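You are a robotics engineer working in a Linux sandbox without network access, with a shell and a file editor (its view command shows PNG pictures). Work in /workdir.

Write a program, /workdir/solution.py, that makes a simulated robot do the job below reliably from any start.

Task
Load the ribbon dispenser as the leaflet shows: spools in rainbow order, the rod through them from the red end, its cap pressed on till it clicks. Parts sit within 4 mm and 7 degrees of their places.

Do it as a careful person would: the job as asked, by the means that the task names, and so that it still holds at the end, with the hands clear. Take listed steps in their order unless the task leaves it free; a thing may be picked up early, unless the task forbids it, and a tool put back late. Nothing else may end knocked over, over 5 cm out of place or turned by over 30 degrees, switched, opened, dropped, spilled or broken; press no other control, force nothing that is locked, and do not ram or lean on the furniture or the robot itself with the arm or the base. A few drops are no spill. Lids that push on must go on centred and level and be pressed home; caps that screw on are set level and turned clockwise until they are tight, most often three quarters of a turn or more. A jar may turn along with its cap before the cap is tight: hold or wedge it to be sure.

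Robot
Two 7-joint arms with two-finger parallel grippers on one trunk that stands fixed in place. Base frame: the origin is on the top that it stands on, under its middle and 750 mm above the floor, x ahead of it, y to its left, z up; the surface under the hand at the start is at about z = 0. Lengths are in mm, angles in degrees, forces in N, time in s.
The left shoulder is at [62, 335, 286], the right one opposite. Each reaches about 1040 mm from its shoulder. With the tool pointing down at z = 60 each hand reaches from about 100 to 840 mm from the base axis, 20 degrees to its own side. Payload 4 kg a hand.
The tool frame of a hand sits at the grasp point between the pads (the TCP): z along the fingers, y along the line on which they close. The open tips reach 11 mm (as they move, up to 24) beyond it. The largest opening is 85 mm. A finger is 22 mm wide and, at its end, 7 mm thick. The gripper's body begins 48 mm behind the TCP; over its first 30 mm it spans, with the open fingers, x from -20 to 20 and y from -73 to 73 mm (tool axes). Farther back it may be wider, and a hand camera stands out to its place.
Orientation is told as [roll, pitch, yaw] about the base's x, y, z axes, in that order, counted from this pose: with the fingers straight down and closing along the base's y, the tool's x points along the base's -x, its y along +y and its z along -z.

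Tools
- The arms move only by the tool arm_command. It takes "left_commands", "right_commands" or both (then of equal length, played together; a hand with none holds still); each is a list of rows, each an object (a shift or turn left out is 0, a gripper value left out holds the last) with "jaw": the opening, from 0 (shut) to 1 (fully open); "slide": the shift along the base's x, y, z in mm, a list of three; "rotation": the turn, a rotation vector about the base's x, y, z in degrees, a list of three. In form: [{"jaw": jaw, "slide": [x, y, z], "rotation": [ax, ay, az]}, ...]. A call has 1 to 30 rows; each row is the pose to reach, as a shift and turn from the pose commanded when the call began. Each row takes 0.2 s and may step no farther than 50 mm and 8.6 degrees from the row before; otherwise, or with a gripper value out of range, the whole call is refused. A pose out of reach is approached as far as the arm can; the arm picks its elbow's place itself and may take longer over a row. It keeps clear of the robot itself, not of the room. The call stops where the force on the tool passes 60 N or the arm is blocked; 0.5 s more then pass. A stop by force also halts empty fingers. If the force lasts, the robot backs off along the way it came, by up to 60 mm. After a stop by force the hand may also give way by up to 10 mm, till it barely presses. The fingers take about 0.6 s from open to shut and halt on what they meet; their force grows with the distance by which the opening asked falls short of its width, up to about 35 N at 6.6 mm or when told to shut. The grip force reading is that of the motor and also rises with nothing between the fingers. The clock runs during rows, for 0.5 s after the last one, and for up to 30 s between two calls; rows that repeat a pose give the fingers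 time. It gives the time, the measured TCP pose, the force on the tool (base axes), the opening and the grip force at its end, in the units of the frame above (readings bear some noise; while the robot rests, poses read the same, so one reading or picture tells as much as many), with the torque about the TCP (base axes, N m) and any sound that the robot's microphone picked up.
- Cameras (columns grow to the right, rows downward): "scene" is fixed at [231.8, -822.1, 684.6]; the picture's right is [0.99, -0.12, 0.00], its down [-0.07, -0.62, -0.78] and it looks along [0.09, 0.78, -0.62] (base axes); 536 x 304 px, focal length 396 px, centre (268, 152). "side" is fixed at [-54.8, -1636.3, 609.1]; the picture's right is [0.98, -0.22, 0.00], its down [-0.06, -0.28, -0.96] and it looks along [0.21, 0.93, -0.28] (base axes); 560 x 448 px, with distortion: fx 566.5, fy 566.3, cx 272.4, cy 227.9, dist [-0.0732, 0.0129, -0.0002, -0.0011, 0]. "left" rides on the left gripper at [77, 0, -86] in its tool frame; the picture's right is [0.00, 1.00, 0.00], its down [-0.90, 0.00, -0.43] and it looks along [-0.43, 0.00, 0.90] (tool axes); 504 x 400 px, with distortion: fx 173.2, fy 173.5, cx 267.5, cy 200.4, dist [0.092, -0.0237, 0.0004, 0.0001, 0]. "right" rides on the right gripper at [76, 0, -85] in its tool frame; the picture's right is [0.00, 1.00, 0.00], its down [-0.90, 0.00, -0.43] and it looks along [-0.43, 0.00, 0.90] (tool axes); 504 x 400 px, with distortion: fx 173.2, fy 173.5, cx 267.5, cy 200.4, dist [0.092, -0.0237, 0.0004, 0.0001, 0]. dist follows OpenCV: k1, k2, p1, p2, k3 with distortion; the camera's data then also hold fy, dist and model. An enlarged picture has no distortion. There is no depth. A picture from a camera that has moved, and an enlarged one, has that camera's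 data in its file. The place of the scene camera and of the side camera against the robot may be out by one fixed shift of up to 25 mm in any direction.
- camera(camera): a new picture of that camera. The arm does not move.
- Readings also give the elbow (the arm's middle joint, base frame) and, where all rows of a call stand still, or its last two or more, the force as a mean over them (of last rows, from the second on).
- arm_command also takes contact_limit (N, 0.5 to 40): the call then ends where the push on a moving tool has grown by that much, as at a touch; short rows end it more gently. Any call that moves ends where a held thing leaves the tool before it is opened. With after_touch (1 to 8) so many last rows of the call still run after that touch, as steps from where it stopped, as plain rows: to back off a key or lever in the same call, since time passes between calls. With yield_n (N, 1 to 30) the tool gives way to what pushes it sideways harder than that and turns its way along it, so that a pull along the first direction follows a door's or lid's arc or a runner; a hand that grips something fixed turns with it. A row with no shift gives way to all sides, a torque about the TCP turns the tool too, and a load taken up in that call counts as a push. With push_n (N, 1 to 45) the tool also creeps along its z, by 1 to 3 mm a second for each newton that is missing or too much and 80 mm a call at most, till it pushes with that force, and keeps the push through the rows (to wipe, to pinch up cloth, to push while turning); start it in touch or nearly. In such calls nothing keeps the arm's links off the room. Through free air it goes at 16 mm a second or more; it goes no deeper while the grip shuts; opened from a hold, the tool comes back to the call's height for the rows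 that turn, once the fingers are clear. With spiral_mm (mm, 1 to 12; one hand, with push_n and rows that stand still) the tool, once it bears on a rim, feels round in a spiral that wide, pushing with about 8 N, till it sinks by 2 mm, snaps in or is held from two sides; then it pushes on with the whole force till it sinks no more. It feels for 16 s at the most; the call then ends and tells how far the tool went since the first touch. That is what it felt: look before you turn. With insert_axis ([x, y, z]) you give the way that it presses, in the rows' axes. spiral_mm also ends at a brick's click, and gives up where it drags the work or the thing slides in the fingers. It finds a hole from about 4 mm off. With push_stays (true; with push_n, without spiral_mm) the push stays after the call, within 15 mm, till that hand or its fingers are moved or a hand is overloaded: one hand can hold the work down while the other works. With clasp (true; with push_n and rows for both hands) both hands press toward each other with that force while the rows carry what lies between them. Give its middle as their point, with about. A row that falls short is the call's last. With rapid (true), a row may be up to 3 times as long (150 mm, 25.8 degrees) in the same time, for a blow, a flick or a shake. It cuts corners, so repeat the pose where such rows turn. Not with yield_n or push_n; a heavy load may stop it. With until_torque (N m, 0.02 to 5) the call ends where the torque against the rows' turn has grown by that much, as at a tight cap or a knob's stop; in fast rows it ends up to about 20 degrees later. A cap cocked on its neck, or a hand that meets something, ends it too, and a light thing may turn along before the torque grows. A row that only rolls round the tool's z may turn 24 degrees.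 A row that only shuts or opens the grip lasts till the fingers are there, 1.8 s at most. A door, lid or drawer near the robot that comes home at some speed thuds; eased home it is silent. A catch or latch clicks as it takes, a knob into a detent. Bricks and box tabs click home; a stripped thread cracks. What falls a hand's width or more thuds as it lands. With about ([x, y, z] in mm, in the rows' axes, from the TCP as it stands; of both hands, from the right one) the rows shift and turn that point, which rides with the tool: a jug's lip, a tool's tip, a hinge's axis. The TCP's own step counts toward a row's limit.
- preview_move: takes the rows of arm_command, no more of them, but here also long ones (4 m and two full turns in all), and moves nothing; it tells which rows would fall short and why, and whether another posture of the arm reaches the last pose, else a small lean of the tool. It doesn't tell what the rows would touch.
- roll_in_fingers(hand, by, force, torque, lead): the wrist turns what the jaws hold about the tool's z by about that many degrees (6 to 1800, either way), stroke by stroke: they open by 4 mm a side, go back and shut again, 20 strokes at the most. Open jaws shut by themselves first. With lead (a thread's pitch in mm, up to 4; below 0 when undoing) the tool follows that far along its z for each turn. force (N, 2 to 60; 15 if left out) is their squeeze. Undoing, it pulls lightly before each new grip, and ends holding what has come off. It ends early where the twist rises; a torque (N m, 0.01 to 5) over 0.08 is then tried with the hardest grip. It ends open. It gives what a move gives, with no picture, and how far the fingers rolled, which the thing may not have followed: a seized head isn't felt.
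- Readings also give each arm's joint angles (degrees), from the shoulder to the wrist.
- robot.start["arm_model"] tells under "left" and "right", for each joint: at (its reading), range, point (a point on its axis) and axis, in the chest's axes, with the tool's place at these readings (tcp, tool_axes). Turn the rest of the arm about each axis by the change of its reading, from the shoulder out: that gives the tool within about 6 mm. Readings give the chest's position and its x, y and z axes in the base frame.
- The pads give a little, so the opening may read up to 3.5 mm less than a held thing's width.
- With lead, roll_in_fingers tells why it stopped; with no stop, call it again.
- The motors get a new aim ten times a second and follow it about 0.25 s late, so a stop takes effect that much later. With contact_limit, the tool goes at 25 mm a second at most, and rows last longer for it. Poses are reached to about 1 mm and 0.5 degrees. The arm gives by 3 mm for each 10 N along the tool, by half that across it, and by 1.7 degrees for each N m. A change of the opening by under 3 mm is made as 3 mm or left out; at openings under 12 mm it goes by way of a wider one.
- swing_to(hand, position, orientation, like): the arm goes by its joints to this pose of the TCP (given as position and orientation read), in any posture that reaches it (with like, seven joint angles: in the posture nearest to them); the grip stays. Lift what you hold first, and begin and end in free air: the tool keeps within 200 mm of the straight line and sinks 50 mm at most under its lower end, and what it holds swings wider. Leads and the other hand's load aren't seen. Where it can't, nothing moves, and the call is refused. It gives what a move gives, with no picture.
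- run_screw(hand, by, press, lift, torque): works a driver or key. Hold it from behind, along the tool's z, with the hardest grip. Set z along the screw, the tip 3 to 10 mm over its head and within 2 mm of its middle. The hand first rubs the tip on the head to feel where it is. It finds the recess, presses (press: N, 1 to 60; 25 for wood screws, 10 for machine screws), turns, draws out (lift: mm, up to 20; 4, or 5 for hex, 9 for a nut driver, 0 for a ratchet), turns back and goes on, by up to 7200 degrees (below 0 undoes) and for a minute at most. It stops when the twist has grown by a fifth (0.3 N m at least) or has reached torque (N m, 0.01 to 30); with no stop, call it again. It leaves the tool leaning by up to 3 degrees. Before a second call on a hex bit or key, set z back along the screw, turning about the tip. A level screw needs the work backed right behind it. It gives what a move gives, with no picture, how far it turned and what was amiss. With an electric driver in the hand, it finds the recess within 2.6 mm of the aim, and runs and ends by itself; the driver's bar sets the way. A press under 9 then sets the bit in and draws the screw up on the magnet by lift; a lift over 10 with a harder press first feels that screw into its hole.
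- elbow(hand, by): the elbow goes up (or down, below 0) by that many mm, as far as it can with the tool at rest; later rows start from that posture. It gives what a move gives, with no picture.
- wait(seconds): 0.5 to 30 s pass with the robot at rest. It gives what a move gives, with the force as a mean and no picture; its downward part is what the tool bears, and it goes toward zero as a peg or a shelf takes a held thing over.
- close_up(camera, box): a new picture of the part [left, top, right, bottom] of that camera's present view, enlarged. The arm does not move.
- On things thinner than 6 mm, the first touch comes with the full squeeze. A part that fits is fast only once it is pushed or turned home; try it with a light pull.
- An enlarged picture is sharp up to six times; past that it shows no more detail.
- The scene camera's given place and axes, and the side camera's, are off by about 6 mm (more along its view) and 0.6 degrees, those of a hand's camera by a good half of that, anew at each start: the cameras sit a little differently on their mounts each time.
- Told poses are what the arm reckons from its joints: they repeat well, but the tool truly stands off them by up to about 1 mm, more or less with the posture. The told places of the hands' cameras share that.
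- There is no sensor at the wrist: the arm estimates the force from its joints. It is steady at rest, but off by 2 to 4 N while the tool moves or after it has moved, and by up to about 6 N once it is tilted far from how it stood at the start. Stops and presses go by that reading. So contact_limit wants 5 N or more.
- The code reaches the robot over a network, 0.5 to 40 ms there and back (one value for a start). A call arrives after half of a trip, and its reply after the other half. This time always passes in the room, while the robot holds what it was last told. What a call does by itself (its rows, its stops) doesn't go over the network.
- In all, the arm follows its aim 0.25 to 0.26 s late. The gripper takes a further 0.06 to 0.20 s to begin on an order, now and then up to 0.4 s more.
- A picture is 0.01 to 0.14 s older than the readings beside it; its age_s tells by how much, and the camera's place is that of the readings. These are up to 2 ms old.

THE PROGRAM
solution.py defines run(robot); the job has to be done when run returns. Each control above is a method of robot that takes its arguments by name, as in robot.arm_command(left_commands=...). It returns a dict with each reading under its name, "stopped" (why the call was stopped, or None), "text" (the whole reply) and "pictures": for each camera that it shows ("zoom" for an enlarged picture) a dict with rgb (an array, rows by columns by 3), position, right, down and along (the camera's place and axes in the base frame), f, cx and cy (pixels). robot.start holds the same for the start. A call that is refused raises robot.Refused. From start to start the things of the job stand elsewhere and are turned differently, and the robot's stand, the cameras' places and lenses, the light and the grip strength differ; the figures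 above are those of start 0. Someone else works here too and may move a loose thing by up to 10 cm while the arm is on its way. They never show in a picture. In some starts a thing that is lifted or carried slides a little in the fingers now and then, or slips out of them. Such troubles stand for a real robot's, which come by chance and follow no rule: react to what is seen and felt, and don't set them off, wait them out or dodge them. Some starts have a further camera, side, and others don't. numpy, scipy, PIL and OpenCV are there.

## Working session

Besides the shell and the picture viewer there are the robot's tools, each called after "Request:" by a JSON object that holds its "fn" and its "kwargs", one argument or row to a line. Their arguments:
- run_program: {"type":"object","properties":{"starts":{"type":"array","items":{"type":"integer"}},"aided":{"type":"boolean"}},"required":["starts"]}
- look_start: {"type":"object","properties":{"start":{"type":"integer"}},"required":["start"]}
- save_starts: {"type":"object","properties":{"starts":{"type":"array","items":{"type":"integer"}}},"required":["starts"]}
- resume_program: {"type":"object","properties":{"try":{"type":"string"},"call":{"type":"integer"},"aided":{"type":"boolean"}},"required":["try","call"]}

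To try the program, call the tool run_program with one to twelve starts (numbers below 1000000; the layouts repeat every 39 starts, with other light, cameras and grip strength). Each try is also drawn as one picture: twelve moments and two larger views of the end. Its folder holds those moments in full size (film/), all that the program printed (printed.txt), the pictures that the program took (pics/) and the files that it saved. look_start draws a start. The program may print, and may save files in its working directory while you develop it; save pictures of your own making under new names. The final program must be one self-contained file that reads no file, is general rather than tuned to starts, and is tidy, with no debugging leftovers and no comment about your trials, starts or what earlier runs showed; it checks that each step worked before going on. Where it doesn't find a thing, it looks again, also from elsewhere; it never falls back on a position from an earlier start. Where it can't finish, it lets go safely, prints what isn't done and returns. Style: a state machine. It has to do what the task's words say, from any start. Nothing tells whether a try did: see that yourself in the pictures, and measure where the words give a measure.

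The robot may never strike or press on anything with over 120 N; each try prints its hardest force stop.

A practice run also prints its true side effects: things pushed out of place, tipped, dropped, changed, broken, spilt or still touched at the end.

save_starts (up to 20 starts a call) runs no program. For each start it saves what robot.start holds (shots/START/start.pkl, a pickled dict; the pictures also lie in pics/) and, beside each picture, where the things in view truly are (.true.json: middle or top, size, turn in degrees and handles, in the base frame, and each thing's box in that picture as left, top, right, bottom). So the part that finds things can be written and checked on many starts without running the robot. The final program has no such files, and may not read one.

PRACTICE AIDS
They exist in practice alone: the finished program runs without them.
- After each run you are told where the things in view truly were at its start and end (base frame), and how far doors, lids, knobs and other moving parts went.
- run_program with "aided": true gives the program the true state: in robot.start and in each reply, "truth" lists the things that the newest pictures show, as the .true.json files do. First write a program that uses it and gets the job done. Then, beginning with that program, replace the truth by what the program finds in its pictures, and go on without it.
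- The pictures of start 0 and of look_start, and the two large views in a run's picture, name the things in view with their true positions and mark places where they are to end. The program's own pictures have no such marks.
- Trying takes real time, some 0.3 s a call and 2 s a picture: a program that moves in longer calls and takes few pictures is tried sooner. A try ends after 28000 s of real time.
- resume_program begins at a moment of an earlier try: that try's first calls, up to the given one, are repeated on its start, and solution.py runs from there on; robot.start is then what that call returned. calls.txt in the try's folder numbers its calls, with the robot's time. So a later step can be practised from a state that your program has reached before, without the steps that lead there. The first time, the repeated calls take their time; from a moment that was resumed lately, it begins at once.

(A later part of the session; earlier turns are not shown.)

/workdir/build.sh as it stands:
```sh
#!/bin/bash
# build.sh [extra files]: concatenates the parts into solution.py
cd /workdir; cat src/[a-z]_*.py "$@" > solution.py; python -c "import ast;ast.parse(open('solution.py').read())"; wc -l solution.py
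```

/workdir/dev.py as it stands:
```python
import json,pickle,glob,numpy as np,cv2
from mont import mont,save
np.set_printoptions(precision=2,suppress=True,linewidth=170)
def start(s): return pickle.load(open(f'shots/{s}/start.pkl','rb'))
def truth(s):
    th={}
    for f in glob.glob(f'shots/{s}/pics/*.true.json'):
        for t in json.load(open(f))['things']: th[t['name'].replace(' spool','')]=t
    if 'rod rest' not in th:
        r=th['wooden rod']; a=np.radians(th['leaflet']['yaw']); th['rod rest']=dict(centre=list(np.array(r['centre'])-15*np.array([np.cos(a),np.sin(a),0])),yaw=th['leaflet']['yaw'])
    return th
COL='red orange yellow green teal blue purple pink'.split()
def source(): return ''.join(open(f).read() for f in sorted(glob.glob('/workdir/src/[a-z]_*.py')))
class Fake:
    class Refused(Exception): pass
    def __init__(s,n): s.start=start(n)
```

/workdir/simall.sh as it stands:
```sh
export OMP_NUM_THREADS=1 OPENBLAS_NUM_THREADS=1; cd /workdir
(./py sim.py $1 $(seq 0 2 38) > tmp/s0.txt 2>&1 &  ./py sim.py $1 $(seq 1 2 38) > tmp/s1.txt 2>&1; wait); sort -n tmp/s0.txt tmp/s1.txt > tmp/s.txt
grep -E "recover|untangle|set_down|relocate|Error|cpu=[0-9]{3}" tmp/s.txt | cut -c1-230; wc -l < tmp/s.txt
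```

```bash
cd /workdir && cat src/g_tactics.py
```

```text
# --------------------------------------------------------- grasps and routes

STEPS = (*RAINBOW, "rod", "cap")
WIDTHS = {"dispenser": 80.0, "rod": 24.0, "cap": 24.0, **dict.fromkeys(RAINBOW, 50.0)}
SHAFT_WIDTH = 8.0
OPEN_BY, LOOSEN_BY = 20.0, 12.0  # how much wider than a thing the jaws take it and leave it
HOVER, HIGHEST_RISE = 65.0, 13.0
EASY, HARD = 7.0, 24.0  # costs; past the latter, a part or the dispenser is better moved first
ROD_TRAVEL = ROD_TIP - KNOB_HALF + 20  # from just before the first hole to its home
ROD_STAGES = (240, 210, 175, 140, 110, 80, 55, 32, 10, -1.5)
CAP_TRAVEL = 30.0
GIVE = 0.7  # mm for each newton by which two arms give when they press on one another

Grasp = namedtuple("Grasp", "load cost")


def round_grasp(name, tilt, side, past_axis, past_middle, cost, sense=1):
    """A grasp across a round thing, by fingers that are tilted so far from its axis.

    Their tips reach so far past its axis and past its middle. The side puts the camera
    towards the nearer end or away from it; the sense tells which end is the nearer.
    """
    sin, cos, tip = np.sin(np.radians(tilt)), np.cos(np.radians(tilt)), finger_reach(WIDTHS[name])
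    axis, across = np.array([side * sin, 0, -cos]), np.array([side * cos, 0, sin])
    centre = ((tip * sin + FINGER_HALF * abs(cos) - past_axis) * across
              - (tip * cos + FINGER_HALF * sin - past_middle) * axis)
    return Grasp(Thing(name, aimed(centre, sense * axis, Y)), cost)


def dispenser_grasp(along, lean, sense):
    """A grasp across the dispenser's width, so far from its middle, with a leaning hand."""
    rotation = turn(lean * Y) @ turn(90 * (1 - sense) * Z) @ TOOL_DOWN
    tips = np.array([along, 0, 11 + FINGER_HALF * abs(rotation[2, 0])])
    tool = make_pose(tips - finger_reach(WIDTHS["dispenser"]) * rotation[:, 2], rotation)
    return Grasp(Thing("dispenser", np.linalg.inv(tool)), (along / 30) ** 2 + abs(lean) / 15)


@lru_cache(maxsize=None)
def grasps(name):
    if name == "dispenser":
        return [dispenser_grasp(*way) for way in product((0, -35, 35), (0, -25, 25), (1, -1))]
    if name == "rod":
        return [round_grasp(name, tilt, side, 10, past_middle, cost + (side < 0), -1)
                for tilt, past_middle, cost in ((90, 8, 0), (60, 8, 0), (105, 2, 3))
                for side in (1, -1)]
    if name == "cap":
        return [round_grasp(name, tilt, side, past_axis, 7.5, cost, sense)
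                for tilt, side, past_axis, cost, sense in
                ((45, 1, 17, 0, 1), (60, 1, 17, 1, 1), (30, 1, 17, 1, 1), (45, -1, 17, 4, 1),
                 (45, 1, 10, 11, 1), (75, 1, 10, 12, 1), (45, 1, 10, 11, -1), (45, -1, 10, 12, -1))]
    return [round_grasp(name, tilt, side, past_axis, 9.3, cost) for tilt, side, past_axis, cost in
            ((60, 1, 11.7, 0), (45, 1, 11.7, 1), (45, -1, 11.7, 4), (30, -1, 11.7, 5),
             (90, 1, 9, 6), (60, 1, 6.5, 8))]


@lru_cache(maxsize=None)
def makeshifts(name):
    """Groups of further grasps, for getting a part out of a tight place and laying it down anew."""
    if name == "rod":
        depth = finger_reach(SHAFT_WIDTH) - 4.5
        return [[round_grasp(name, tilt, side, 10, 4, 0, -1)
                 for tilt in (45, 75, 120) for side in (1, -1)],
                [Grasp(Thing(name, aimed(depth * Z - along * axis, axis, Y)), along / 30)
                 for axis in (X, -X) for along in (60, 100, 140)]]
    senses, past_axis = (1, -1) if name == "cap" else (1,), 6.5
    depth = finger_reach(24) - past_axis
    return [[round_grasp(name, tilt, side, past_axis, past_middle, 3 - past_middle / 3, sense)
             for tilt, side, past_middle, sense in product(range(0, 91, 30), (1, -1),
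                                                           (9.3, 4), senses)],
            [Grasp(Thing(name, aimed(depth * Z, sense * Y)), 2) for sense in senses]]


def width_of(load):
    """How wide a load is between the fingers, which may hold a spool's faces or the shaft."""
    if load.name == "rod" and np.linalg.norm(load.position) > 45:
        return SHAFT_WIDTH
    return 2 * SPOOL_HALF if load.name in RAINBOW and abs(load.axis[1]) > 0.7 else WIDTHS[load.name]


def jaws(load, wider):
    """The balls of a hand that is shut on a load, and of the same hand opened."""
    fingers = hand_filling(width_of(load) + 3)
    return np.vstack([fingers[fingers[:, 3] < 15],
                      hand_filling(min(width_of(load) + wider, FULL_GAP))])


def holds(load, pose, slant):
    """Tool poses, with costs, that put a round load at a pose with jaws so nearly level."""
    found = []
    for sense in (1, -1)[:1 + (load.name in RAINBOW)]:
        level = aimed(pose[:3, 3], sense * pose[:3, 2], np.cross(Z, pose[:3, 2]) + 0.005 * X)
        for roll in range(0, 360, 15):
            tool = level @ make_pose(rotation=turn(roll * Z)) @ np.linalg.inv(load.pose)
            askew = abs(angle(tool[:3, 1], Z) - 90)
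            if askew < slant and tool[2, 2] < -0.2:
                found.append((tool, (askew / 22) ** 2))
    return found


def upward(tool):
    """The steepest way out from between the jaws."""
    return unit(Z - tool[:3, 1] * tool[2, 1])


def tool_for(tool, load, pose):
    """The tool's pose that takes its load to a pose, a round load with the least turn."""
    if load.name != "dispenser":
        now = tool @ load.pose
        back = load.name in RAINBOW and now[:3, 2] @ pose[:3, 2] < 0
        pose = aimed(pose[:3, 3], pose[:3, 2] * (-1 if back else 1), now[:3, 0])
    return pose @ np.linalg.inv(load.pose)


def crossing(arm, pose):
    """The cost of working so far over on the other arm's side, where it fences that arm in."""
    own, other = (np.linalg.norm(pose[:2, 3] - side.chain.shoulder[:2])
                  for side in (arm, arm.other))
    return max(own - other - 100, 0) / 20


def resting(name, spot):
    """The poses in which a part may be laid on the table at a spot, the steadiest first."""
    if name == "rod":
        return [aimed(spot + 12 * Z, axis, Z) for axis in circle(1, -8 / ROD_TIP, 12)]
    half, ways = (CAP_HALF, 2) if name == "cap" else (SPOOL_HALF, 1)
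    return ([aimed(spot + half * Z, up) for up in (Z, -Z)[:ways]]
            + [aimed(spot + radius_of(name) * Z, axis) for axis in circle(1, 0, 8)[:4 * ways]])


class Tactics:
    """Works out by which routes the arms can take each part and bring it home."""

    def __init__(self, room, arms):
        self.room, self.arms, self.planner = room, arms, Planner(room, arms)

    def picks(self, arm, ways, pose):
        """Options for taking, or leaving, a part at a pose by one of these grasps."""
        name = ways[0].load.name
        routes = [route_by(tool, HOVER * upward(tool), 0, cost=cost + way.cost, load=way.load)
                  for way in ways
                  for tool, cost in holds(way.load, pose, 35 if name == "rod" else 10)]
        return self.planner.options(arm, routes, jaws(ways[0].load, OPEN_BY),
                                    self.room.others(name))

    def release_rise(self, tool, load):
        """How far above its seat a spool is let go.

        The fingers have to stay over the walls, and too high to pinch the next spool.
        """
        hand = placed_balls(tool, jaws(load, LOOSEN_BY))
        pads = local(self.room.things["dispenser"].pose, placed(tool, lattice(
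            (-FINGER_HALF, FINGER_HALF), (0,), finger_reach(width_of(load)) - np.arange(30))))
        floors = np.where(np.abs(pads[:, 0]) > END_INSIDE - 0.5, SEAT_HEIGHT + 12, 0)
        for seat in self.room.fitted.values():
            floors[np.abs(pads[:, 0] - seat[0, 3]) < SPOOL_HALF + 1.5] = SEAT_HEIGHT + 4
        return max(5.0, WALL_HEIGHT + 4 - (hand[:, 2] - hand[:, 3]).min(), *(floors - pads[:, 2]))

    def seatings(self, arm, load):
        routes = []
        for tool, cost in holds(load, self.room.home(load.name), 10):
            rise = self.release_rise(tool, load)
            if rise < HIGHEST_RISE:
                routes.append(route_by(tool, HOVER * Z, rise * Z, cost=cost, load=load))
        return self.planner.options(arm, routes, jaws(load, LOOSEN_BY), self.room.others(load.name))

    def rod_fits(self, pose, *ignored):
        rod = placed_balls(pose, ROD.filling)[None]
        return self.room.gaps(rod, self.room.others("rod", *ignored), MAST)[:, 1:].min() > 2

    def threadings(self, arm, load):
        home = self.room.home("rod")
        back = -ROD_TRAVEL * home[:3, 2]
        routes = [route_by(tool, back + 45 * Z, back, 0, HOVER * upward(tool),
                           cost=cost + crossing(arm, shifted(home, back)), load=load)
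                  for tool, cost in holds(load, home, 50)
                  if self.rod_fits(shifted(home, back), "dispenser")]
        return self.planner.options(arm, routes, jaws(load, OPEN_BY), self.room.others("rod"))

    def pressings(self, arm, load, other_balls=None):
        home = self.room.home("cap")
        back = CAP_TRAVEL * home[:3, 2]
        extra = crossing(arm, home) + crossing(arm.other, self.room.home("rod"))
        routes = [route_by(tool, back + HOVER * Z, back, 0, cost=cost + extra, load=load)
                  for tool, cost in holds(load, home, 50)]
        return self.planner.options(arm, routes, jaws(load, OPEN_BY),
                                    self.room.others("cap", "rod"), other_balls)

    def cappings(self, arm, load):
        """Options for pressing the cap on, paired with one for holding the knob meanwhile."""
        pairs = []
        if self.pressings(arm, load):
            for brace in self.picks(arm.other, grasps("rod"), self.room.home("rod"))[::4]:
                postures = np.array([brace.posture, brace.last])
                body = arm.other.body(postures, jaws(brace.route.load, OPEN_BY)).reshape(-1, 4)
                presses = dearer(self.pressings(arm, load, body), brace.cost)
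                if presses:
                    pairs.append((presses, brace))
                if len(pairs) == 3:
                    break
        return sorted(pairs, key=lambda pair: pair[0][0].cost)

    def fittings(self, arm, load):
        if load.name == "cap":
            return [presses[0] for presses, _ in self.cappings(arm, load)]
        return self.threadings(arm, load) if load.name == "rod" else self.seatings(arm, load)

    def fetchings(self, name):
        """Options for taking a part; those that cannot bring it home in one go cost more."""
        options, pose = [], self.room.things[name].pose
        for arm, ways in product(self.arms, makeshifts(name)):
            options += dearer(self.picks(arm, ways, pose), 2 * HARD)
        for arm, grasp in product(self.arms, grasps(name)):
            picks = self.picks(arm, [grasp], pose)
            if picks:
                fittings = self.fittings(arm, grasp.load)
                for pick in picks:
                    onward = [fit.cost + travel(pick.posture, fit.posture) for fit in fittings]
                    options += dearer([pick], min([*onward, HARD + EASY]))
        return best_first(options)

    def free_spots(self):
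        """Places with room round them, the nearest to the middle of the arms' reach first."""
        spots = lattice(range(120, 640, 65), range(-390, 391, 65), (0,))
        gaps = self.room.gaps(np.pad(spots + 20 * Z, ((0, 0), (0, 1)))[:, None],
                              self.room.others(), MAST)
        spots = spots[(gaps[:, 1:].min(axis=1) >= 50) & (self.room.overhang(spots) < 0)]
        return spots[np.argsort(np.linalg.norm(spots - 330 * X, axis=1))]

    def set_downs(self, arm, for_good=False):
        """Options for laying a load down, if need be where it can be taken anew and fitted."""
        name, best, least = arm.load.name, [], np.inf
        takers = [(taker, [Grasp(grasp.load, grasp.cost + fit.cost) for grasp in grasps(name)
                           for fit in self.fittings(taker, grasp.load)[:1]])
                  for taker in self.arms if not for_good]
        enough = EASY + min((way.cost for _, ways in takers for way in ways), default=np.inf)
        rows = zip(*(resting(name, spot) for spot in self.free_spots()[:16]))
        poses = [pose for row in rows for pose in row if name != "rod" or self.rod_fits(pose)]
        for drop in (1, 8, 18):
            for rank, pose in enumerate(poses):
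                options = self.picks(arm, [Grasp(arm.load, 0)], shifted(pose, drop * Z))
                onward = min((pick.cost for taker, ways in takers if options and ways
                              for pick in self.picks(taker, ways, pose)), default=10 * HARD)
                if options and onward < least:
                    best, least = options, onward
                if least < enough + rank / 5:
                    break
            if best:
                break
        return best

    def effort(self, site, steps):
        """The cost of these steps with the dispenser at a site; infinite if one can't be done."""
        future, total = Tactics(self.room.imagined(), self.arms), 0.0
        future.room.put("dispenser", site)
        for name in steps:
            least = np.inf
            for grasp, arm in product(grasps(name), self.arms):
                if least > EASY:
                    options = dearer(future.fittings(arm, grasp.load), grasp.cost)
                    least = min([least, *(option.cost for option in options)])
            total += least
            if np.isinf(total):
                break
            future.room.fit(name, HOMES[name])
        return total

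    def sites(self):
        """Free places for the dispenser: near, and with both ends in easy reach, first."""
        now = self.room.things["dispenser"].pose
        spots = lattice(range(150, 601, 25), range(-300, 301, 25), (0,))
        yaws = np.arange(-90, 91, 15)
        sites = np.concatenate([make_pose(spots, turn(yaw * Z) @ now[:3, :3]) for yaw in yaws])
        space = np.vstack([DISPENSER.filling, balls(lattice((-160, 160, 190), (0,), (60,)), 35),
                           balls(lattice(range(-420, -160, 30), (0,), (50,)), 10)])
        gaps = self.room.gaps(placed_balls(sites, space),
                              self.room.others("dispenser", *self.room.fitted),
                              np.vstack([MAST, *(arm.chain.column for arm in self.arms)]))
        ends = placed(sites, [-400 * X, -135 * X, 150 * X])
        strain = [(((np.linalg.norm(ends[..., :2] - np.array(
            [arm.chain.shoulder, arm.chain.shoulder, arm.other.chain.shoulder])[:, :2], axis=2)
            - 480) / 200) ** 4).sum(axis=1) for arm in self.arms]
        costs = (np.min(strain, axis=0) + np.linalg.norm(sites[:, :3, 3] - now[:3, 3], axis=1) / 80
                 + np.abs(yaws).repeat(len(spots)) / 40 + np.exp(-gaps[:, 1:] / 25).sum(axis=1))
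        free = (gaps[:, 1:].min(axis=1) > 8) & (self.room.overhang(sites[:, :3, 3]) < 0)
        return sites[free][np.argsort(costs[free])]

    def carryings(self, site):
        """Options for taking the dispenser by its width and carrying it level to a site."""
        now, options = self.room.things["dispenser"].pose, []
        things = self.room.others("dispenser", *self.room.fitted)
        for lift in (15 * Z, 50 * Z):
            way = [now, shifted(now, lift), shifted(site, lift), site]
            stops = stops_along([Route(way, 0, None)], 14)[0]
            gaps = self.room.gaps(placed_balls(stops, DISPENSER.filling), things,
                                  np.vstack([MAST, *(arm.chain.column for arm in self.arms)]))
            if np.all(gaps >= np.minimum(np.minimum(gaps[0], gaps[-1]) - 3, 8)):
                way = np.array([shifted(now, HOVER * Z), *way, shifted(site, HOVER * Z)])
                routes = [Route(way @ np.linalg.inv(grasp.load.pose), grasp.cost, grasp.load)
                          for grasp in grasps("dispenser")]
                for arm in self.arms:
                    options += self.planner.options(arm, routes, hand_filling(FULL_GAP), things)
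                break
        return best_first(options)

    def relocations(self, steps, effort):
        """Options for carrying the dispenser to where the steps take less than this effort."""
        tried, options = [self.room.things["dispenser"].pose], []
        for site in self.sites():
            if all(distance(site, other) + 3 * angle(site[:3, 0], other[:3, 0]) > 60
                   for other in tried):
                tried.append(site)
                carryings = self.carryings(site)
                there = self.effort(site, steps) if carryings else np.inf
                if there < effort:
                    options += dearer(carryings[:5], 2 * there + len(tried) / 4)
                if len(tried) > (25 if options else 50) or (options and there < EASY * len(steps)):
                    break
        return best_first(options)
```

```bash
cd /workdir && ./build.sh && cp solution.py tmp/solution_034.py && rm -rf tmp/src_034 && cp -r src tmp/src_034 && head -12 off.py && (nohup bash simall.sh -s > tmp/simall.out 2>&1 &) ; grep -n "print(" solution.py; python -m pyflakes solution.py 2>&1 | head
```

```text
2676 solution.py
# offline world from the true places
from dev import *
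import sys,time
exec(source()); exec(open('devtools.py').read())
def true_things(s):
    T=truth(s); tr=[dict(t,name=n) for n,t in T.items() if n not in('rod rest','leaflet')]
    out=truth_things(tr); R=out['rod rest'].pose
    lf=[t for f in glob.glob(f'shots/{s}/pics/*.true.json') for t in json.load(open(f))['things'] if t['name']=='leaflet']
    out.update(truth_things(lf)); return out
def world(s,robot=None):
    r=robot or Fake(s); arms=[Arm(r,n) for n in('left','right')]; arms[0].other,arms[1].other=arms[1],arms[0]
    room=Room(); [room.put(n,t.pose) for n,t in true_things(s).items()]
2200:                print(f"{name} ({self.part}): {trouble}")
2669:        print("Not done:", ", ".join(name for name in STEPS if name not in self.room.fitted))
2672:        print("Done: the spools are in rainbow order, the rod is through them and its cap is on.")
python3.13: No module named pyflakes
```

Request:
{"fn": "run_program", "kwargs": {
  "starts": [400,401,402,403,404,405,406,407,408,409,410,411]
}}

```text
start 400: the program ran to its end; ended at 487 s after 266 calls; force stops 0; side effects: none; picture: runs/034_start400/film.png
truly, at the start (base frame, mm): ribbon dispenser middle [306.0, -165.0, 29.0], turned -67.0 degrees; red spool middle [370.0, -476.0, 11.0], turned 138.0 degrees; orange spool middle [370.0, 157.0, 11.0], turned -79.0 degrees; yellow spool middle [398.0, -330.0, 11.0], turned 142.0 degrees; green spool middle [163.0, 52.0, 11.0], turned 10.0 degrees; teal spool middle [331.0, 249.0, 11.0], turned 67.0 degrees; blue spool middle [192.0, -401.0, 11.0], turned -149.0 degrees; purple spool middle [168.0, 166.0, 11.0], turned 170.0 degrees; pink spool middle [519.0, -280.0, 11.0], turned -110.0 degrees; wooden rod middle [413.0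, -121.0, 28.0], turned -157.0 degrees; end cap middle [475.0, -446.0, 13.0], turned -170.0 degrees; leaflet middle [595.0, -44.0, 133.0], turned -67.0 degrees; rod rest middle [406.0, -107.0, 15.0], turned -67.0 degrees; corner post middle [456.0, -820.0, 80.0], turned 11.0 degrees; flameless candle middle [500.0, -710.0, 32.0], turned -79.0 degrees; corner post middle [397.0, -832.0, 80.0], turned -79.0 degrees
truly, at the end (base frame, mm): ribbon dispenser middle [305.0, -165.0, 29.0], turned -66.0 degrees; red spool middle [266.0, -77.0, 39.0], turned -156.0 degrees; orange spool middle [278.0, -102.0, 39.0], turned -156.0 degrees; yellow spool middle [289.0, -127.0, 40.0], turned 24.0 degrees; green spool middle [300.0, -153.0, 39.0], turned -156.0 degrees; teal spool middle [311.0, -178.0, 40.0], turned -156.0 degrees; blue spool middle [321.0, -202.0, 39.0], turned 24.0 degrees; purple spool middle [333.0, -228.0, 39.0], turned 24.0 degrees; pink spool middle [344.0, -253.0, 39.0], turned -156.0 degrees; wooden rod middle [302.0, -160.0, 39.0], turned -156.0 degrees; end cap middle [358.0, -288.0, 39.0], turned 24.0 degrees; rod rest middle [406.0, -107.0, 15.0], turned -67.0 degrees; leaflet middle [595.0, -44.0, 133.0], turned -67.0 degrees; burner cap middle [288.0, 757.0, 185.0], turned -79.0 degrees; burner grate middle [170.0, 734.0, 185.0], turned -79.0 degrees; burner cap middle [52.0, 711.0, 185.0], turned -79.0 degrees
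Done: the spools are in rainbow order, the rod is through them and its cap is on.

start 401: the program ran to its end; ended at 463 s after 272 calls; force stops 0; side effects: none; picture: runs/034_start401/film.png
truly, at the start (base frame, mm): ribbon dispenser middle [228.0, -99.0, 29.0], turned 126.0 degrees; red spool middle [406.0, -212.0, 11.0], turned 127.0 degrees; orange spool middle [267.0, 194.0, 11.0], turned 149.0 degrees; yellow spool middle [321.0, -346.0, 11.0], turned 34.0 degrees; green spool middle [319.0, 278.0, 11.0], turned 90.0 degrees; teal spool middle [390.0, 163.0, 11.0], turned -36.0 degrees; blue spool middle [166.0, -255.0, 11.0], turned 14.0 degrees; purple spool middle [92.0, 85.0, 11.0], turned -147.0 degrees; pink spool middle [479.0, -401.0, 11.0], turned -48.0 degrees; wooden rod middle [444.0, -48.0, 28.0], turned -169.0 degrees; end cap middle [584.0, -298.0, 13.0], turned 16.0 degrees; leaflet middle [638.0, -10.0, 133.0], turned -79.0 degrees; rod rest middle [440.0, -33.0, 15.0], turned -79.0 degrees
truly, at the end (base frame, mm): ribbon dispenser middle [350.0, -176.0, 29.0], turned 125.0 degrees; red spool middle [405.0, -255.0, 39.0], turned -145.0 degrees; orange spool middle [389.0, -232.0, 39.0], turned -145.0 degrees; yellow spool middle [373.0, -210.0, 39.0], turned -145.0 degrees; green spool middle [358.0, -187.0, 40.0], turned -145.0 degrees; teal spool middle [342.0, -165.0, 39.0], turned 35.0 degrees; blue spool middle [326.0, -143.0, 40.0], turned 35.0 degrees; purple spool middle [310.0, -120.0, 39.0], turned -145.0 degrees; pink spool middle [294.0, -97.0, 39.0], turned 35.0 degrees; wooden rod middle [353.0, -181.0, 39.0], turned 35.0 degrees; end cap middle [273.0, -67.0, 39.0], turned -145.0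 degrees; rod rest middle [441.0, -33.0, 15.0], turned -79.0 degrees; leaflet middle [638.0, -10.0, 133.0], turned -79.0 degrees
Done: the spools are in rainbow order, the rod is through them and its cap is on.

start 402: the program ran to its end; ended at 446 s after 272 calls; force stops 0; side effects: none; picture: runs/034_start402/film.png
truly, at the start (base frame, mm): ribbon dispenser middle [134.0, -177.0, 29.0], turned 160.0 degrees; red spool middle [311.0, -251.0, 11.0], turned -19.0 degrees; orange spool middle [326.0, 138.0, 11.0], turned 59.0 degrees; yellow spool middle [459.0, -368.0, 11.0], turned -98.0 degrees; green spool middle [122.0, 55.0, 11.0], turned -46.0 degrees; teal spool middle [281.0, -25.0, 11.0], turned -47.0 degrees; blue spool middle [175.0, -377.0, 11.0], turned 129.0 degrees; purple spool middle [309.0, 278.0, 11.0], turned 57.0 degrees; pink spool middle [548.0, -418.0, 11.0], turned -67.0 degrees; wooden rod middle [444.0, -119.0, 28.0], turned -169.0 degrees; end cap middle [343.0, -311.0, 13.0], turned 45.0 degrees; rod rest middle [440.0, -104.0, 15.0], turned -79.0 degrees; leaflet middle [638.0, -81.0, 133.0], turned -79.0 degrees; flameless candle middle [501.0, -780.0, 32.0], turned -79.0 degrees; candle cup middle [403.0, -799.0, 9.0], turned -79.0 degrees; corner post middle [456.0, -891.0, 80.0], turned 11.0 degrees
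truly, at the end (base frame, mm): ribbon dispenser middle [148.0, -100.0, 29.0], turned -139.0 degrees; red spool middle [220.0, -37.0, 39.0], turned -49.0 degrees; orange spool middle [199.0, -56.0, 39.0], turned 131.0 degrees; yellow spool middle [179.0, -73.0, 40.0], turned 131.0 degrees; green spool middle [158.0, -91.0, 40.0], turned -49.0 degrees; teal spool middle [138.0, -109.0, 39.0], turned -49.0 degrees; blue spool middle [116.0, -128.0, 39.0], turned -49.0 degrees; purple spool middle [96.0, -145.0, 39.0], turned -49.0 degrees; pink spool middle [75.0, -163.0, 39.0], turned -49.0 degrees; wooden rod middle [152.0, -97.0, 39.0], turned 131.0 degrees; end cap middle [46.0, -188.0, 39.0], turned 131.0 degrees; rod rest middle [441.0, -104.0, 15.0], turned -79.0 degrees; flameless candle middle [501.0, -780.0, 32.0], turned -79.0 degrees
Done: the spools are in rainbow order, the rod is through them and its cap is on.

start 403: the program ran to its end; ended at 505 s after 272 calls; force stops 0; side effects: none; picture: runs/034_start403/film.png
truly, at the start (base frame, mm): ribbon dispenser middle [330.0, -70.0, 29.0], turned -79.0 degrees; red spool middle [193.0, -214.0, 11.0], turned 96.0 degrees; orange spool middle [404.0, 192.0, 11.0], turned 98.0 degrees; yellow spool middle [392.0, -281.0, 11.0], turned 31.0 degrees; green spool middle [356.0, 278.0, 11.0], turned -143.0 degrees; teal spool middle [206.0, 119.0, 11.0], turned -17.0 degrees; blue spool middle [171.0, -115.0, 11.0], turned 143.0 degrees; purple spool middle [292.0, 216.0, 11.0], turned -70.0 degrees; pink spool middle [232.0, -345.0, 11.0], turned 131.0 degrees; wooden rod middle [444.0, -48.0, 28.0], turned -169.0 degrees; end cap middle [506.0, -247.0, 13.0], turned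 -164.0 degrees; rod rest middle [440.0, -33.0, 15.0], turned -79.0 degrees; leaflet middle [638.0, -10.0, 133.0], turned -79.0 degrees; flameless candle middle [501.0, -709.0, 32.0], turned -79.0 degrees
truly, at the end (base frame, mm): ribbon dispenser middle [330.0, -69.0, 29.0], turned -79.0 degrees; red spool middle [312.0, 25.0, 39.0], turned -169.0 degrees; orange spool middle [317.0, -1.0, 39.0], turned 11.0 degrees; yellow spool middle [322.0, -28.0, 39.0], turned -169.0 degrees; green spool middle [328.0, -56.0, 39.0], turned -169.0 degrees; teal spool middle [333.0, -82.0, 39.0], turned 11.0 degrees; blue spool middle [338.0, -109.0, 40.0], turned -169.0 degrees; purple spool middle [344.0, -136.0, 39.0], turned -169.0 degrees; pink spool middle [349.0, -163.0, 39.0], turned 11.0 degrees; wooden rod middle [329.0, -64.0, 39.0], turned -169.0 degrees; end cap middle [356.0, -200.0, 39.0], turned 11.0 degrees; rod rest middle [440.0, -33.0, 15.0], turned -79.0 degrees; leaflet middle [638.0, -10.0, 133.0], turned -79.0 degrees
Done: the spools are in rainbow order, the rod is through them and its cap is on.

start 404: the program ran to its end; ended at 654 s after 374 calls; force stops 0; side effects: none; picture: runs/034_start404/film.png
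truly, at the start (base frame, mm): ribbon dispenser middle [325.0, -142.0, 29.0], turned -80.0 degrees; red spool middle [527.0, -379.0, 11.0], turned -121.0 degrees; orange spool middle [186.0, 178.0, 11.0], turned 26.0 degrees; yellow spool middle [324.0, -433.0, 11.0], turned 100.0 degrees; green spool middle [362.0, 256.0, 11.0], turned 170.0 degrees; teal spool middle [399.0, 147.0, 11.0], turned -94.0 degrees; blue spool middle [179.0, -277.0, 11.0], turned -86.0 degrees; purple spool middle [335.0, 77.0, 11.0], turned 97.0 degrees; pink spool middle [264.0, -530.0, 11.0], turned 43.0 degrees; wooden rod middle [438.0, -122.0, 28.0], turned -170.0 degrees; end cap middle [452.0, -483.0, 13.0], turned -173.0 degrees; rod rest middle [435.0, -107.0, 15.0], turned -80.0 degrees; leaflet middle [633.0, -86.0, 133.0], turned -80.0 degrees; flameless candle middle [501.0, -780.0, 32.0], turned -79.0 degrees; candle cup middle [403.0, -799.0, 9.0], turned -79.0 degrees
truly, at the end (base frame, mm): ribbon dispenser middle [298.0, -123.0, 29.0], turned -94.0 degrees; red spool middle [305.0, -27.0, 39.0], turned 176.0 degrees; orange spool middle [303.0, -55.0, 40.0], turned -4.0 degrees; yellow spool middle [301.0, -82.0, 39.0], turned 176.0 degrees; green spool middle [299.0, -109.0, 39.0], turned -4.0 degrees; teal spool middle [297.0, -137.0, 39.0], turned 176.0 degrees; blue spool middle [295.0, -165.0, 39.0], turned -4.0 degrees; purple spool middle [293.0, -192.0, 40.0], turned -4.0 degrees; pink spool middle [291.0, -219.0, 39.0], turned 176.0 degrees; wooden rod middle [298.0, -118.0, 39.0], turned 176.0 degrees; end cap middle [288.0, -257.0, 39.0], turned 176.0 degrees; rod rest middle [435.0, -107.0, 15.0], turned -80.0 degrees; leaflet middle [633.0,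 -86.0, 133.0], turned -80.0 degrees; burner cap middle [287.0, 686.0, 185.0], turned -79.0 degrees
Done: the spools are in rainbow order, the rod is through them and its cap is on.

start 405: the program ran to its end; ended at 544 s after 294 calls; force stops 0; side effects: none; picture: runs/034_start405/film.png
truly, at the start (base frame, mm): ribbon dispenser middle [126.0, -142.0, 29.0], turned -66.0 degrees; red spool middle [460.0, -415.0, 11.0], turned 56.0 degrees; orange spool middle [381.0, 186.0, 11.0], turned -167.0 degrees; yellow spool middle [358.0, -400.0, 11.0], turned -45.0 degrees; green spool middle [197.0, 41.0, 11.0], turned 176.0 degrees; teal spool middle [367.0, 65.0, 11.0], turned -51.0 degrees; blue spool middle [367.0, -242.0, 11.0], turned -41.0 degrees; purple spool middle [87.0, 171.0, 11.0], turned 178.0 degrees; pink spool middle [589.0, -441.0, 11.0], turned -58.0 degrees; wooden rod middle [444.0, -119.0, 28.0], turned -169.0 degrees; end cap middle [204.0, -319.0, 13.0], turned 72.0 degrees; flameless candle middle [500.0, -780.0, 32.0], turned -79.0 degrees; rod rest middle [440.0, -104.0, 15.0], turned -79.0 degrees; candle cup middle [402.0, -799.0, 9.0], turned -79.0 degrees; leaflet middle [638.0, -81.0, 133.0], turned -79.0 degrees; corner post middle [456.0, -891.0, 80.0], turned 11.0 degrees
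truly, at the end (base frame, mm): ribbon dispenser middle [149.0, -100.0, 29.0], turned -141.0 degrees; red spool middle [225.0, -40.0, 39.0], turned -51.0 degrees; orange spool middle [202.0, -57.0, 39.0], turned -51.0 degrees; yellow spool middle [181.0, -75.0, 39.0], turned -51.0 degrees; green spool middle [160.0, -92.0, 39.0], turned 129.0 degrees; teal spool middle [138.0, -108.0, 39.0], turned -51.0 degrees; blue spool middle [116.0, -126.0, 39.0], turned -51.0 degrees; purple spool middle [94.0, -143.0, 39.0], turned 129.0 degrees; pink spool middle [73.0, -161.0, 39.0], turned -51.0 degrees; wooden rod middle [153.0, -97.0, 39.0], turned 128.0 degrees; end cap middle [44.0, -183.0, 39.0], turned 128.0 degrees; rod rest middle [440.0, -104.0, 15.0], turned -79.0 degrees; flameless candle middle [500.0, -780.0, 32.0], turned -79.0 degrees
Done: the spools are in rainbow order, the rod is through them and its cap is on.

start 406: the program ran to its end; ended at 481 s after 265 calls; force stops 0; side effects: none; picture: runs/034_start406/film.png
truly, at the start (base frame, mm): ribbon dispenser middle [337.0, -75.0, 29.0], turned -75.0 degrees; red spool middle [454.0, -301.0, 11.0], turned -168.0 degrees; orange spool middle [392.0, 271.0, 11.0], turned 111.0 degrees; yellow spool middle [146.0, -244.0, 11.0], turned -164.0 degrees; green spool middle [236.0, 354.0, 11.0], turned -8.0 degrees; teal spool middle [191.0, 111.0, 11.0], turned 109.0 degrees; blue spool middle [557.0, -258.0, 11.0], turned -130.0 degrees; purple spool middle [131.0, 219.0, 11.0], turned -97.0 degrees; pink spool middle [312.0, -287.0, 11.0], turned -115.0 degrees; wooden rod middle [449.0, -44.0, 28.0], turned -165.0 degrees; end cap middle [192.0, -149.0, 13.0],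 turned 107.0 degrees; leaflet middle [640.0, 8.0, 133.0], turned -75.0 degrees; rod rest middle [444.0, -30.0, 15.0], turned -75.0 degrees
truly, at the end (base frame, mm): ribbon dispenser middle [338.0, -73.0, 29.0], turned -75.0 degrees; red spool middle [313.0, 20.0, 39.0], turned 15.0 degrees; orange spool middle [320.0, -7.0, 39.0], turned 15.0 degrees; yellow spool middle [327.0, -33.0, 39.0], turned -165.0 degrees; green spool middle [334.0, -60.0, 39.0], turned -165.0 degrees; teal spool middle [342.0, -87.0, 39.0], turned -165.0 degrees; blue spool middle [348.0, -113.0, 39.0], turned -165.0 degrees; purple spool middle [356.0, -140.0, 39.0], turned 15.0 degrees; pink spool middle [363.0, -167.0, 39.0], turned -165.0 degrees; wooden rod middle [336.0, -68.0, 39.0], turned -165.0 degrees; end cap middle [372.0, -203.0, 39.0], turned -165.0 degrees; rod rest middle [444.0, -30.0, 15.0], turned -75.0 degrees; leaflet middle [640.0, 8.0, 133.0], turned -75.0 degrees; burner cap middle [287.0, 828.0, 185.0], turned -79.0 degrees
Done: the spools are in rainbow order, the rod is through them and its cap is on.

start 407: the program ran to its end; ended at 502 s after 270 calls; force stops 0; side effects: none; picture: runs/034_start407/film.png
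truly, at the start (base frame, mm): ribbon dispenser middle [234.0, -85.0, 29.0], turned -81.0 degrees; red spool middle [507.0, -373.0, 11.0], turned -10.0 degrees; orange spool middle [282.0, 142.0, 11.0], turned 27.0 degrees; yellow spool middle [298.0, -335.0, 11.0], turned 152.0 degrees; green spool middle [63.0, -173.0, 11.0], turned 52.0 degrees; teal spool middle [126.0, 203.0, 11.0], turned -131.0 degrees; blue spool middle [176.0, -388.0, 11.0], turned 103.0 degrees; purple spool middle [82.0, 140.0, 11.0], turned -53.0 degrees; pink spool middle [248.0, -543.0, 11.0], turned 149.0 degrees; wooden rod middle [348.0, -67.0, 28.0], turned -171.0 degrees; end cap middle [415.0, -255.0, 13.0], turned -3.0 degrees; leaflet middle [544.0, -35.0, 133.0], turned -81.0 degrees; rod rest middle [345.0, -52.0, 15.0], turned -81.0 degrees; flameless candle middle [430.0, -780.0, 32.0], turned -79.0 degrees; candle cup middle [332.0, -799.0, 9.0], turned -79.0 degrees
truly, at the end (base frame, mm): ribbon dispenser middle [235.0, -84.0, 29.0], turned -81.0 degrees; red spool middle [221.0, 11.0, 39.0], turned 9.0 degrees; orange spool middle [225.0, -16.0, 39.0], turned 9.0 degrees; yellow spool middle [229.0, -43.0, 39.0], turned -171.0 degrees; green spool middle [233.0, -70.0, 39.0], turned -171.0 degrees; teal spool middle [238.0, -97.0, 39.0], turned 9.0 degrees; blue spool middle [242.0, -124.0, 39.0], turned -171.0 degrees; purple spool middle [246.0, -151.0, 39.0], turned 9.0 degrees; pink spool middle [250.0, -179.0, 39.0], turned 9.0 degrees; wooden rod middle [235.0, -78.0, 39.0], turned -171.0 degrees; end cap middle [256.0, -216.0, 39.0], turned -171.0 degrees; rod rest middle [345.0, -52.0, 15.0], turned -81.0 degrees; leaflet middle [544.0, -35.0, 133.0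], turned -81.0 degrees; burner cap middle [217.0, 686.0, 185.0], turned -79.0 degrees; burner grate middle [99.0, 663.0, 185.0], turned -79.0 degrees
Done: the spools are in rainbow order, the rod is through them and its cap is on.

start 408: the program ran to its end; ended at 469 s after 274 calls; force stops 0; side effects: none; picture: runs/034_start408/film.png
truly, at the start (base frame, mm): ribbon dispenser middle [495.0, 152.0, 29.0], turned -160.0 degrees; red spool middle [353.0, -78.0, 11.0], turned 39.0 degrees; orange spool middle [694.0, 229.0, 11.0], turned 4.0 degrees; yellow spool middle [103.0, 108.0, 11.0], turned -85.0 degrees; green spool middle [903.0, 223.0, 11.0], turned 163.0 degrees; teal spool middle [769.0, 186.0, 11.0], turned -61.0 degrees; blue spool middle [427.0, 289.0, 11.0], turned -29.0 degrees; purple spool middle [871.0, 136.0, 11.0], turned 35.0 degrees; pink spool middle [257.0, 216.0, 11.0], turned 66.0 degrees; wooden rod middle [535.0, 43.0, 28.0], turned 110.0 degrees; end cap middle [281.0, 61.0, 13.0], turned 162.0 degrees; leaflet middle [603.0, -142.0, 133.0], turned -160.0 degrees; rod rest middle [549.0, 49.0, 15.0], turned -160.0 degrees
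truly, at the end (base frame, mm): ribbon dispenser middle [496.0, 155.0, 29.0], turned -159.0 degrees; red spool middle [585.0, 191.0, 39.0], turned -69.0 degrees; orange spool middle [560.0, 181.0, 39.0], turned -69.0 degrees; yellow spool middle [533.0, 170.0, 39.0], turned -69.0 degrees; green spool middle [508.0, 160.0, 39.0], turned 111.0 degrees; teal spool middle [482.0, 150.0, 39.0], turned 111.0 degrees; blue spool middle [457.0, 140.0, 40.0], turned -69.0 degrees; purple spool middle [432.0, 130.0, 39.0], turned -69.0 degrees; pink spool middle [406.0, 120.0, 39.0], turned -69.0 degrees; wooden rod middle [500.0, 158.0, 39.0], turned -69.0 degrees; end cap middle [370.0, 107.0, 39.0], turned 111.0 degrees; rod rest middle [549.0, 49.0, 15.0], turned -160.0 degrees; leaflet middle [603.0, -142.0, 133.0], turned -160.0 degrees
fetch (blue): stopped in row 4 (left hand): the held thing left the tool; the commanded pose is now the measured one
Done: the spools are in rainbow order, the rod is through them and its cap is on.

start 409: the program ran to its end; ended at 731 s after 363 calls; force stops 0; side effects: none; picture: runs/034_start409/film.png
truly, at the start (base frame, mm): ribbon dispenser middle [51.0, -159.0, 29.0], turned -136.0 degrees; red spool middle [199.0, -175.0, 11.0], turned -170.0 degrees; orange spool middle [388.0, 189.0, 11.0], turned 40.0 degrees; yellow spool middle [441.0, -356.0, 11.0], turned 140.0 degrees; green spool middle [138.0, 146.0, 11.0], turned -150.0 degrees; teal spool middle [211.0, -37.0, 11.0], turned 47.0 degrees; blue spool middle [256.0, -461.0, 11.0], turned 61.0 degrees; purple spool middle [319.0, 70.0, 11.0], turned -88.0 degrees; pink spool middle [430.0, -499.0, 11.0], turned -58.0 degrees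; wooden rod middle [374.0, -131.0, 28.0], turned -168.0 degrees; end cap middle [6.0, -381.0, 13.0], turned 105.0 degrees; leaflet middle [568.0, -90.0, 133.0], turned -78.0 degrees; rod rest middle [370.0, -116.0, 15.0], turned -78.0 degrees; flameless candle middle [430.0, -780.0, 32.0], turned -79.0 degrees
truly, at the end (base frame, mm): ribbon dispenser middle [51.0, -157.0, 29.0], turned -136.0 degrees; red spool middle [121.0, -91.0, 39.0], turned 134.0 degrees; orange spool middle [101.0, -110.0, 39.0], turned 134.0 degrees; yellow spool middle [81.0, -129.0, 39.0], turned 134.0 degrees; green spool middle [62.0, -148.0, 39.0], turned -46.0 degrees; teal spool middle [41.0, -167.0, 39.0], turned -46.0 degrees; blue spool middle [21.0, -186.0, 40.0], turned 134.0 degrees; purple spool middle [1.0, -205.0, 39.0], turned 134.0 degrees; pink spool middle [-19.0, -224.0, 39.0], turned 134.0 degrees; wooden rod middle [55.0, -154.0, 39.0], turned -46.0 degrees; end cap middle [-45.0, -250.0, 39.0], turned 134.0 degrees
brace (cap): stopped (right hand): the held thing left the tool; the commanded pose is now the measured one
Done: the spools are in rainbow order, the rod is through them and its cap is on.

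start 410: the program ran to its end; ended at 445 s after 260 calls; force stops 0; side effects: none; picture: runs/034_start410/film.png
truly, at the start (base frame, mm): ribbon dispenser middle [501.0, 105.0, 29.0], turned -167.0 degrees; red spool middle [181.0, -107.0, 11.0], turned -163.0 degrees; orange spool middle [897.0, 27.0, 11.0], turned 23.0 degrees; yellow spool middle [88.0, 92.0, 11.0], turned 126.0 degrees; green spool middle [662.0, 200.0, 11.0], turned 129.0 degrees; teal spool middle [609.0, 364.0, 11.0], turned -145.0 degrees; blue spool middle [119.0, 254.0, 11.0], turned -115.0 degrees; purple spool middle [796.0, 189.0, 11.0], turned 8.0 degrees; pink spool middle [383.0, 221.0, 11.0], turned -133.0 degrees; wooden rod middle [528.0, -8.0, 28.0], turned 104.0 degrees; end cap middle [216.0, 233.0, 13.0], turned -26.0 degrees; rod rest middle [542.0, -4.0, 15.0], turned -167.0 degrees; leaflet middle [574.0, -201.0, 133.0], turned -167.0 degrees
truly, at the end (base frame, mm): ribbon dispenser middle [445.0, 160.0, 29.0], turned -164.0 degrees; red spool middle [538.0, 187.0, 39.0], turned -74.0 degrees; orange spool middle [511.0, 179.0, 39.0], turned -74.0 degrees; yellow spool middle [485.0, 172.0, 40.0], turned 106.0 degrees; green spool middle [457.0, 164.0, 39.0], turned -74.0 degrees; teal spool middle [432.0, 157.0, 39.0], turned 106.0 degrees; blue spool middle [405.0, 149.0, 39.0], turned -74.0 degrees; purple spool middle [378.0, 141.0, 39.0], turned 106.0 degrees; pink spool middle [352.0, 134.0, 39.0], turned -74.0 degrees; wooden rod middle [450.0, 161.0, 39.0], turned 106.0 degrees; end cap middle [316.0, 123.0, 39.0], turned 106.0 degrees; rod rest middle [542.0, -4.0, 15.0], turned -166.0 degrees; leaflet middle [574.0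, -201.0, 133.0], turned -167.0 degrees
Done: the spools are in rainbow order, the rod is through them and its cap is on.

start 411: the program ran to its end; ended at 556 s after 302 calls; force stops 0; side effects: none; picture: runs/034_start411/film.png
truly, at the start (base frame, mm): ribbon dispenser middle [462.0, 163.0, 29.0], turned 48.0 degrees; red spool middle [268.0, 88.0, 11.0], turned -49.0 degrees; orange spool middle [754.0, 82.0, 11.0], turned -100.0 degrees; yellow spool middle [385.0, 254.0, 11.0], turned -62.0 degrees; green spool middle [718.0, 204.0, 11.0], turned -151.0 degrees; teal spool middle [842.0, 287.0, 11.0], turned 90.0 degrees; blue spool middle [119.0, 189.0, 11.0], turned 6.0 degrees; purple spool middle [861.0, 43.0, 11.0], turned 165.0 degrees; pink spool middle [109.0, 10.0, 11.0], turned 137.0 degrees; wooden rod middle [552.0, -6.0, 28.0], turned 99.0 degrees; end cap middle [230.0, -68.0, 13.0], turned 92.0 degrees; leaflet middle [584.0, -201.0, 133.0], turned -171.0 degrees; rod rest middle [567.0, -3.0, 15.0], turned -171.0 degrees
truly, at the end (base frame, mm): ribbon dispenser middle [450.0, 225.0, 29.0], turned 65.0 degrees; red spool middle [409.0, 138.0, 39.0], turned -25.0 degrees; orange spool middle [421.0, 163.0, 39.0], turned -25.0 degrees; yellow spool middle [432.0, 188.0, 39.0], turned 155.0 degrees; green spool middle [444.0, 212.0, 39.0], turned 155.0 degrees; teal spool middle [456.0, 237.0, 40.0], turned 155.0 degrees; blue spool middle [467.0, 262.0, 39.0], turned -25.0 degrees; purple spool middle [479.0, 287.0, 39.0], turned -25.0 degrees; pink spool middle [491.0, 312.0, 39.0], turned 155.0 degrees; wooden rod middle [448.0, 220.0, 39.0], turned 155.0 degrees; end cap middle [506.0, 346.0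, 39.0], turned -25.0 degrees; rod rest middle [567.0, -3.0, 15.0], turned -171.0 degrees; leaflet middle [584.0, -201.0, 133.0], turned -171.0 degrees
Done: the spools are in rainbow order, the rod is through them and its cap is on.
```

```bash
cd /workdir && cat > tmp/end034.py <<'EOF'
import numpy as np
D={
400:((305,-165,-66),[(266,-77,39,-156),(278,-102,39,-156),(289,-127,40,24),(300,-153,39,-156),(311,-178,40,-156),(321,-202,39,24),(333,-228,39,24),(344,-253,39,-156),(302,-160,39,-156),(358,-288,39,24)]),
401:((350,-176,125),[(405,-255,39,-145),(389,-232,39,-145),(373,-210,39,-145),(358,-187,40,-145),(342,-165,39,35),(326,-143,40,35),(310,-120,39,-145),(294,-97,39,35),(353,-181,39,35),(273,-67,39,-145)]),
402:((148,-100,-139),[(220,-37,39,-49),(199,-56,39,131),(179,-73,40,131),(158,-91,40,-49),(138,-109,39,-49),(116,-128,39,-49),(96,-145,39,-49),(75,-163,39,-49),(152,-97,39,131),(46,-188,39,131)]),
403:((330,-69,-79),[(312,25,39,-169),(317,-1,39,11),(322,-28,39,-169),(328,-56,39,-169),(333,-82,39,11),(338,-109,40,-169),(344,-136,39,-169),(349,-163,39,11),(329,-64,39,-169),(356,-200,39,11)]),
404:((298,-123,-94),[(305,-27,39,176),(303,-55,40,-4),(301,-82,39,176),(299,-109,39,-4),(297,-137,39,176),(295,-165,39,-4),(293,-192,40,-4),(291,-219,39,176),(298,-118,39,176),(288,-257,39,176)]),
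405:((149,-100,-141),[(225,-40,39,-51),(202,-57,39,-51),(181,-75,39,-51),(160,-92,39,129),(138,-108,39,-51),(116,-126,39,-51),(94,-143,39,129),(73,-161,39,-51),(153,-97,39,128),(44,-183,39,128)]),
406:((338,-73,-75),[(313,20,39,15),(320,-7,39,15),(327,-33,39,-165),(334,-60,39,-165),(342,-87,39,-165),(348,-113,39,-165),(356,-140,39,15),(363,-167,39,-165),(336,-68,39,-165),(372,-203,39,-165)]),
407:((235,-84,-81),[(221,11,39,9),(225,-16,39,9),(229,-43,39,-171),(233,-70,39,-171),(238,-97,39,9),(242,-124,39,-171),(246,-151,39,9),(250,-179,39,9),(235,-78,39,-171),(256,-216,39,-171)]),
408:((496,155,-159),[(585,191,39,-69),(560,181,39,-69),(533,170,39,-69),(508,160,39,111),(482,150,39,111),(457,140,40,-69),(432,130,39,-69),(406,120,39,-69),(500,158,39,-69),(370,107,39,111)]),
409:((51,-157,-136),[(121,-91,39,134),(101,-110,39,134),(81,-129,39,134),(62,-148,39,-46),(41,-167,39,-46),(21,-186,40,134),(1,-205,39,134),(-19,-224,39,134),(55,-154,39,-46),(-45,-250,39,134)]),
410:((445,160,-164),[(538,187,39,-74),(511,179,39,-74),(485,172,40,106),(457,164,39,-74),(432,157,39,106),(405,149,39,-74),(378,141,39,106),(352,134,39,-74),(450,161,39,106),(316,123,39,106)]),
411:((450,225,65),[(409,138,39,-25),(421,163,39,-25),(432,188,39,155),(444,212,39,155),(456,237,40,155),(467,262,39,-25),(479,287,39,-25),(491,312,39,155),(448,220,39,155),(506,346,39,-25)]),
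}
EOF
sed -n '/^for s/,$p' tmp/end025.py >> tmp/end034.py; python tmp/end034.py; cat tmp/simall.out; ls runs/034_start409; grep -n "HOMES" src/a_shapes.py
```

```text
400 spool max off 1.3 rod -5.8 -0.7 cap 133.9 -1.6 rod->cap 139.7 turn 0.0
401 spool max off 1.3 rod -5.8 0.4 cap 133.5 0.6 rod->cap 139.3 turn 0.0
402 spool max off 1.4 rod -5.0 0.4 cap 134.7 -0.5 rod->cap 139.7 turn 0.0
403 spool max off 1.1 rod -5.1 -0.0 cap 133.6 0.5 rod->cap 138.7 turn 0.0
404 spool max off 1.2 rod -5.0 -0.3 cap 134.4 -0.6 rod->cap 139.4 turn 0.0
405 spool max off 1.6 rod -5.0 0.2 cap 133.8 -1.6 rod->cap 138.8 turn 1.0
406 spool max off 1.0 rod -5.3 -0.6 cap 134.4 -0.8 rod->cap 139.7 turn 0.0
407 spool max off 1.1 rod -5.9 0.9 cap 133.7 0.1 rod->cap 139.6 turn 0.0
408 spool max off 1.7 rod -4.8 -1.4 cap 134.8 -0.3 rod->cap 139.6 turn 0.0
409 spool max off 1.2 rod -5.0 0.6 cap 133.7 0.2 rod->cap 138.6 turn 0.0
410 spool max off 1.2 rod -5.1 0.4 cap 134.2 0.0 rod->cap 139.3 turn 0.0
411 spool max off 1.1 rod -5.4 -0.3 cap 133.3 0.4 rod->cap 138.7 turn 0.0
3 t=134 cpu=50 relocate:rod [right 90] [left 135] | 
5 t=119 cpu=141 [left 90] [right 135] | 
9 t=136 cpu=160 [left 90] [right 120] | 
11 t=126 cpu=28 relocate:rod [right 90] [left 120] | 
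12 t=124 cpu=67 relocate:rod [right 90] [left 120] | 
15 t=116 cpu=38 relocate:rod [left 90] [right 135] | 
19 t=102 cpu=126 [left 90] [right 135] | 
20 t=118 cpu=29 relocate:rod [left 90] [right 120] | 
27 t=120 cpu=10 relocate:rod [left 90] [right 120] | 
33 t=122 cpu=12 relocate:rod [left 90] [right 120] | 
34 t=127 cpu=76 relocate:rod [left 90] [right 135] | 
38 t=132 cpu=97 relocate:rod [left 90] [left 120] | 
39
calls.txt
film
film.png
pics
printed.txt
solution.py
241:HOMES = {"rod": aimed((-END_OUTSIDE - KNOB_HALF, 0, HOLE_HEIGHT), X, Z),
```

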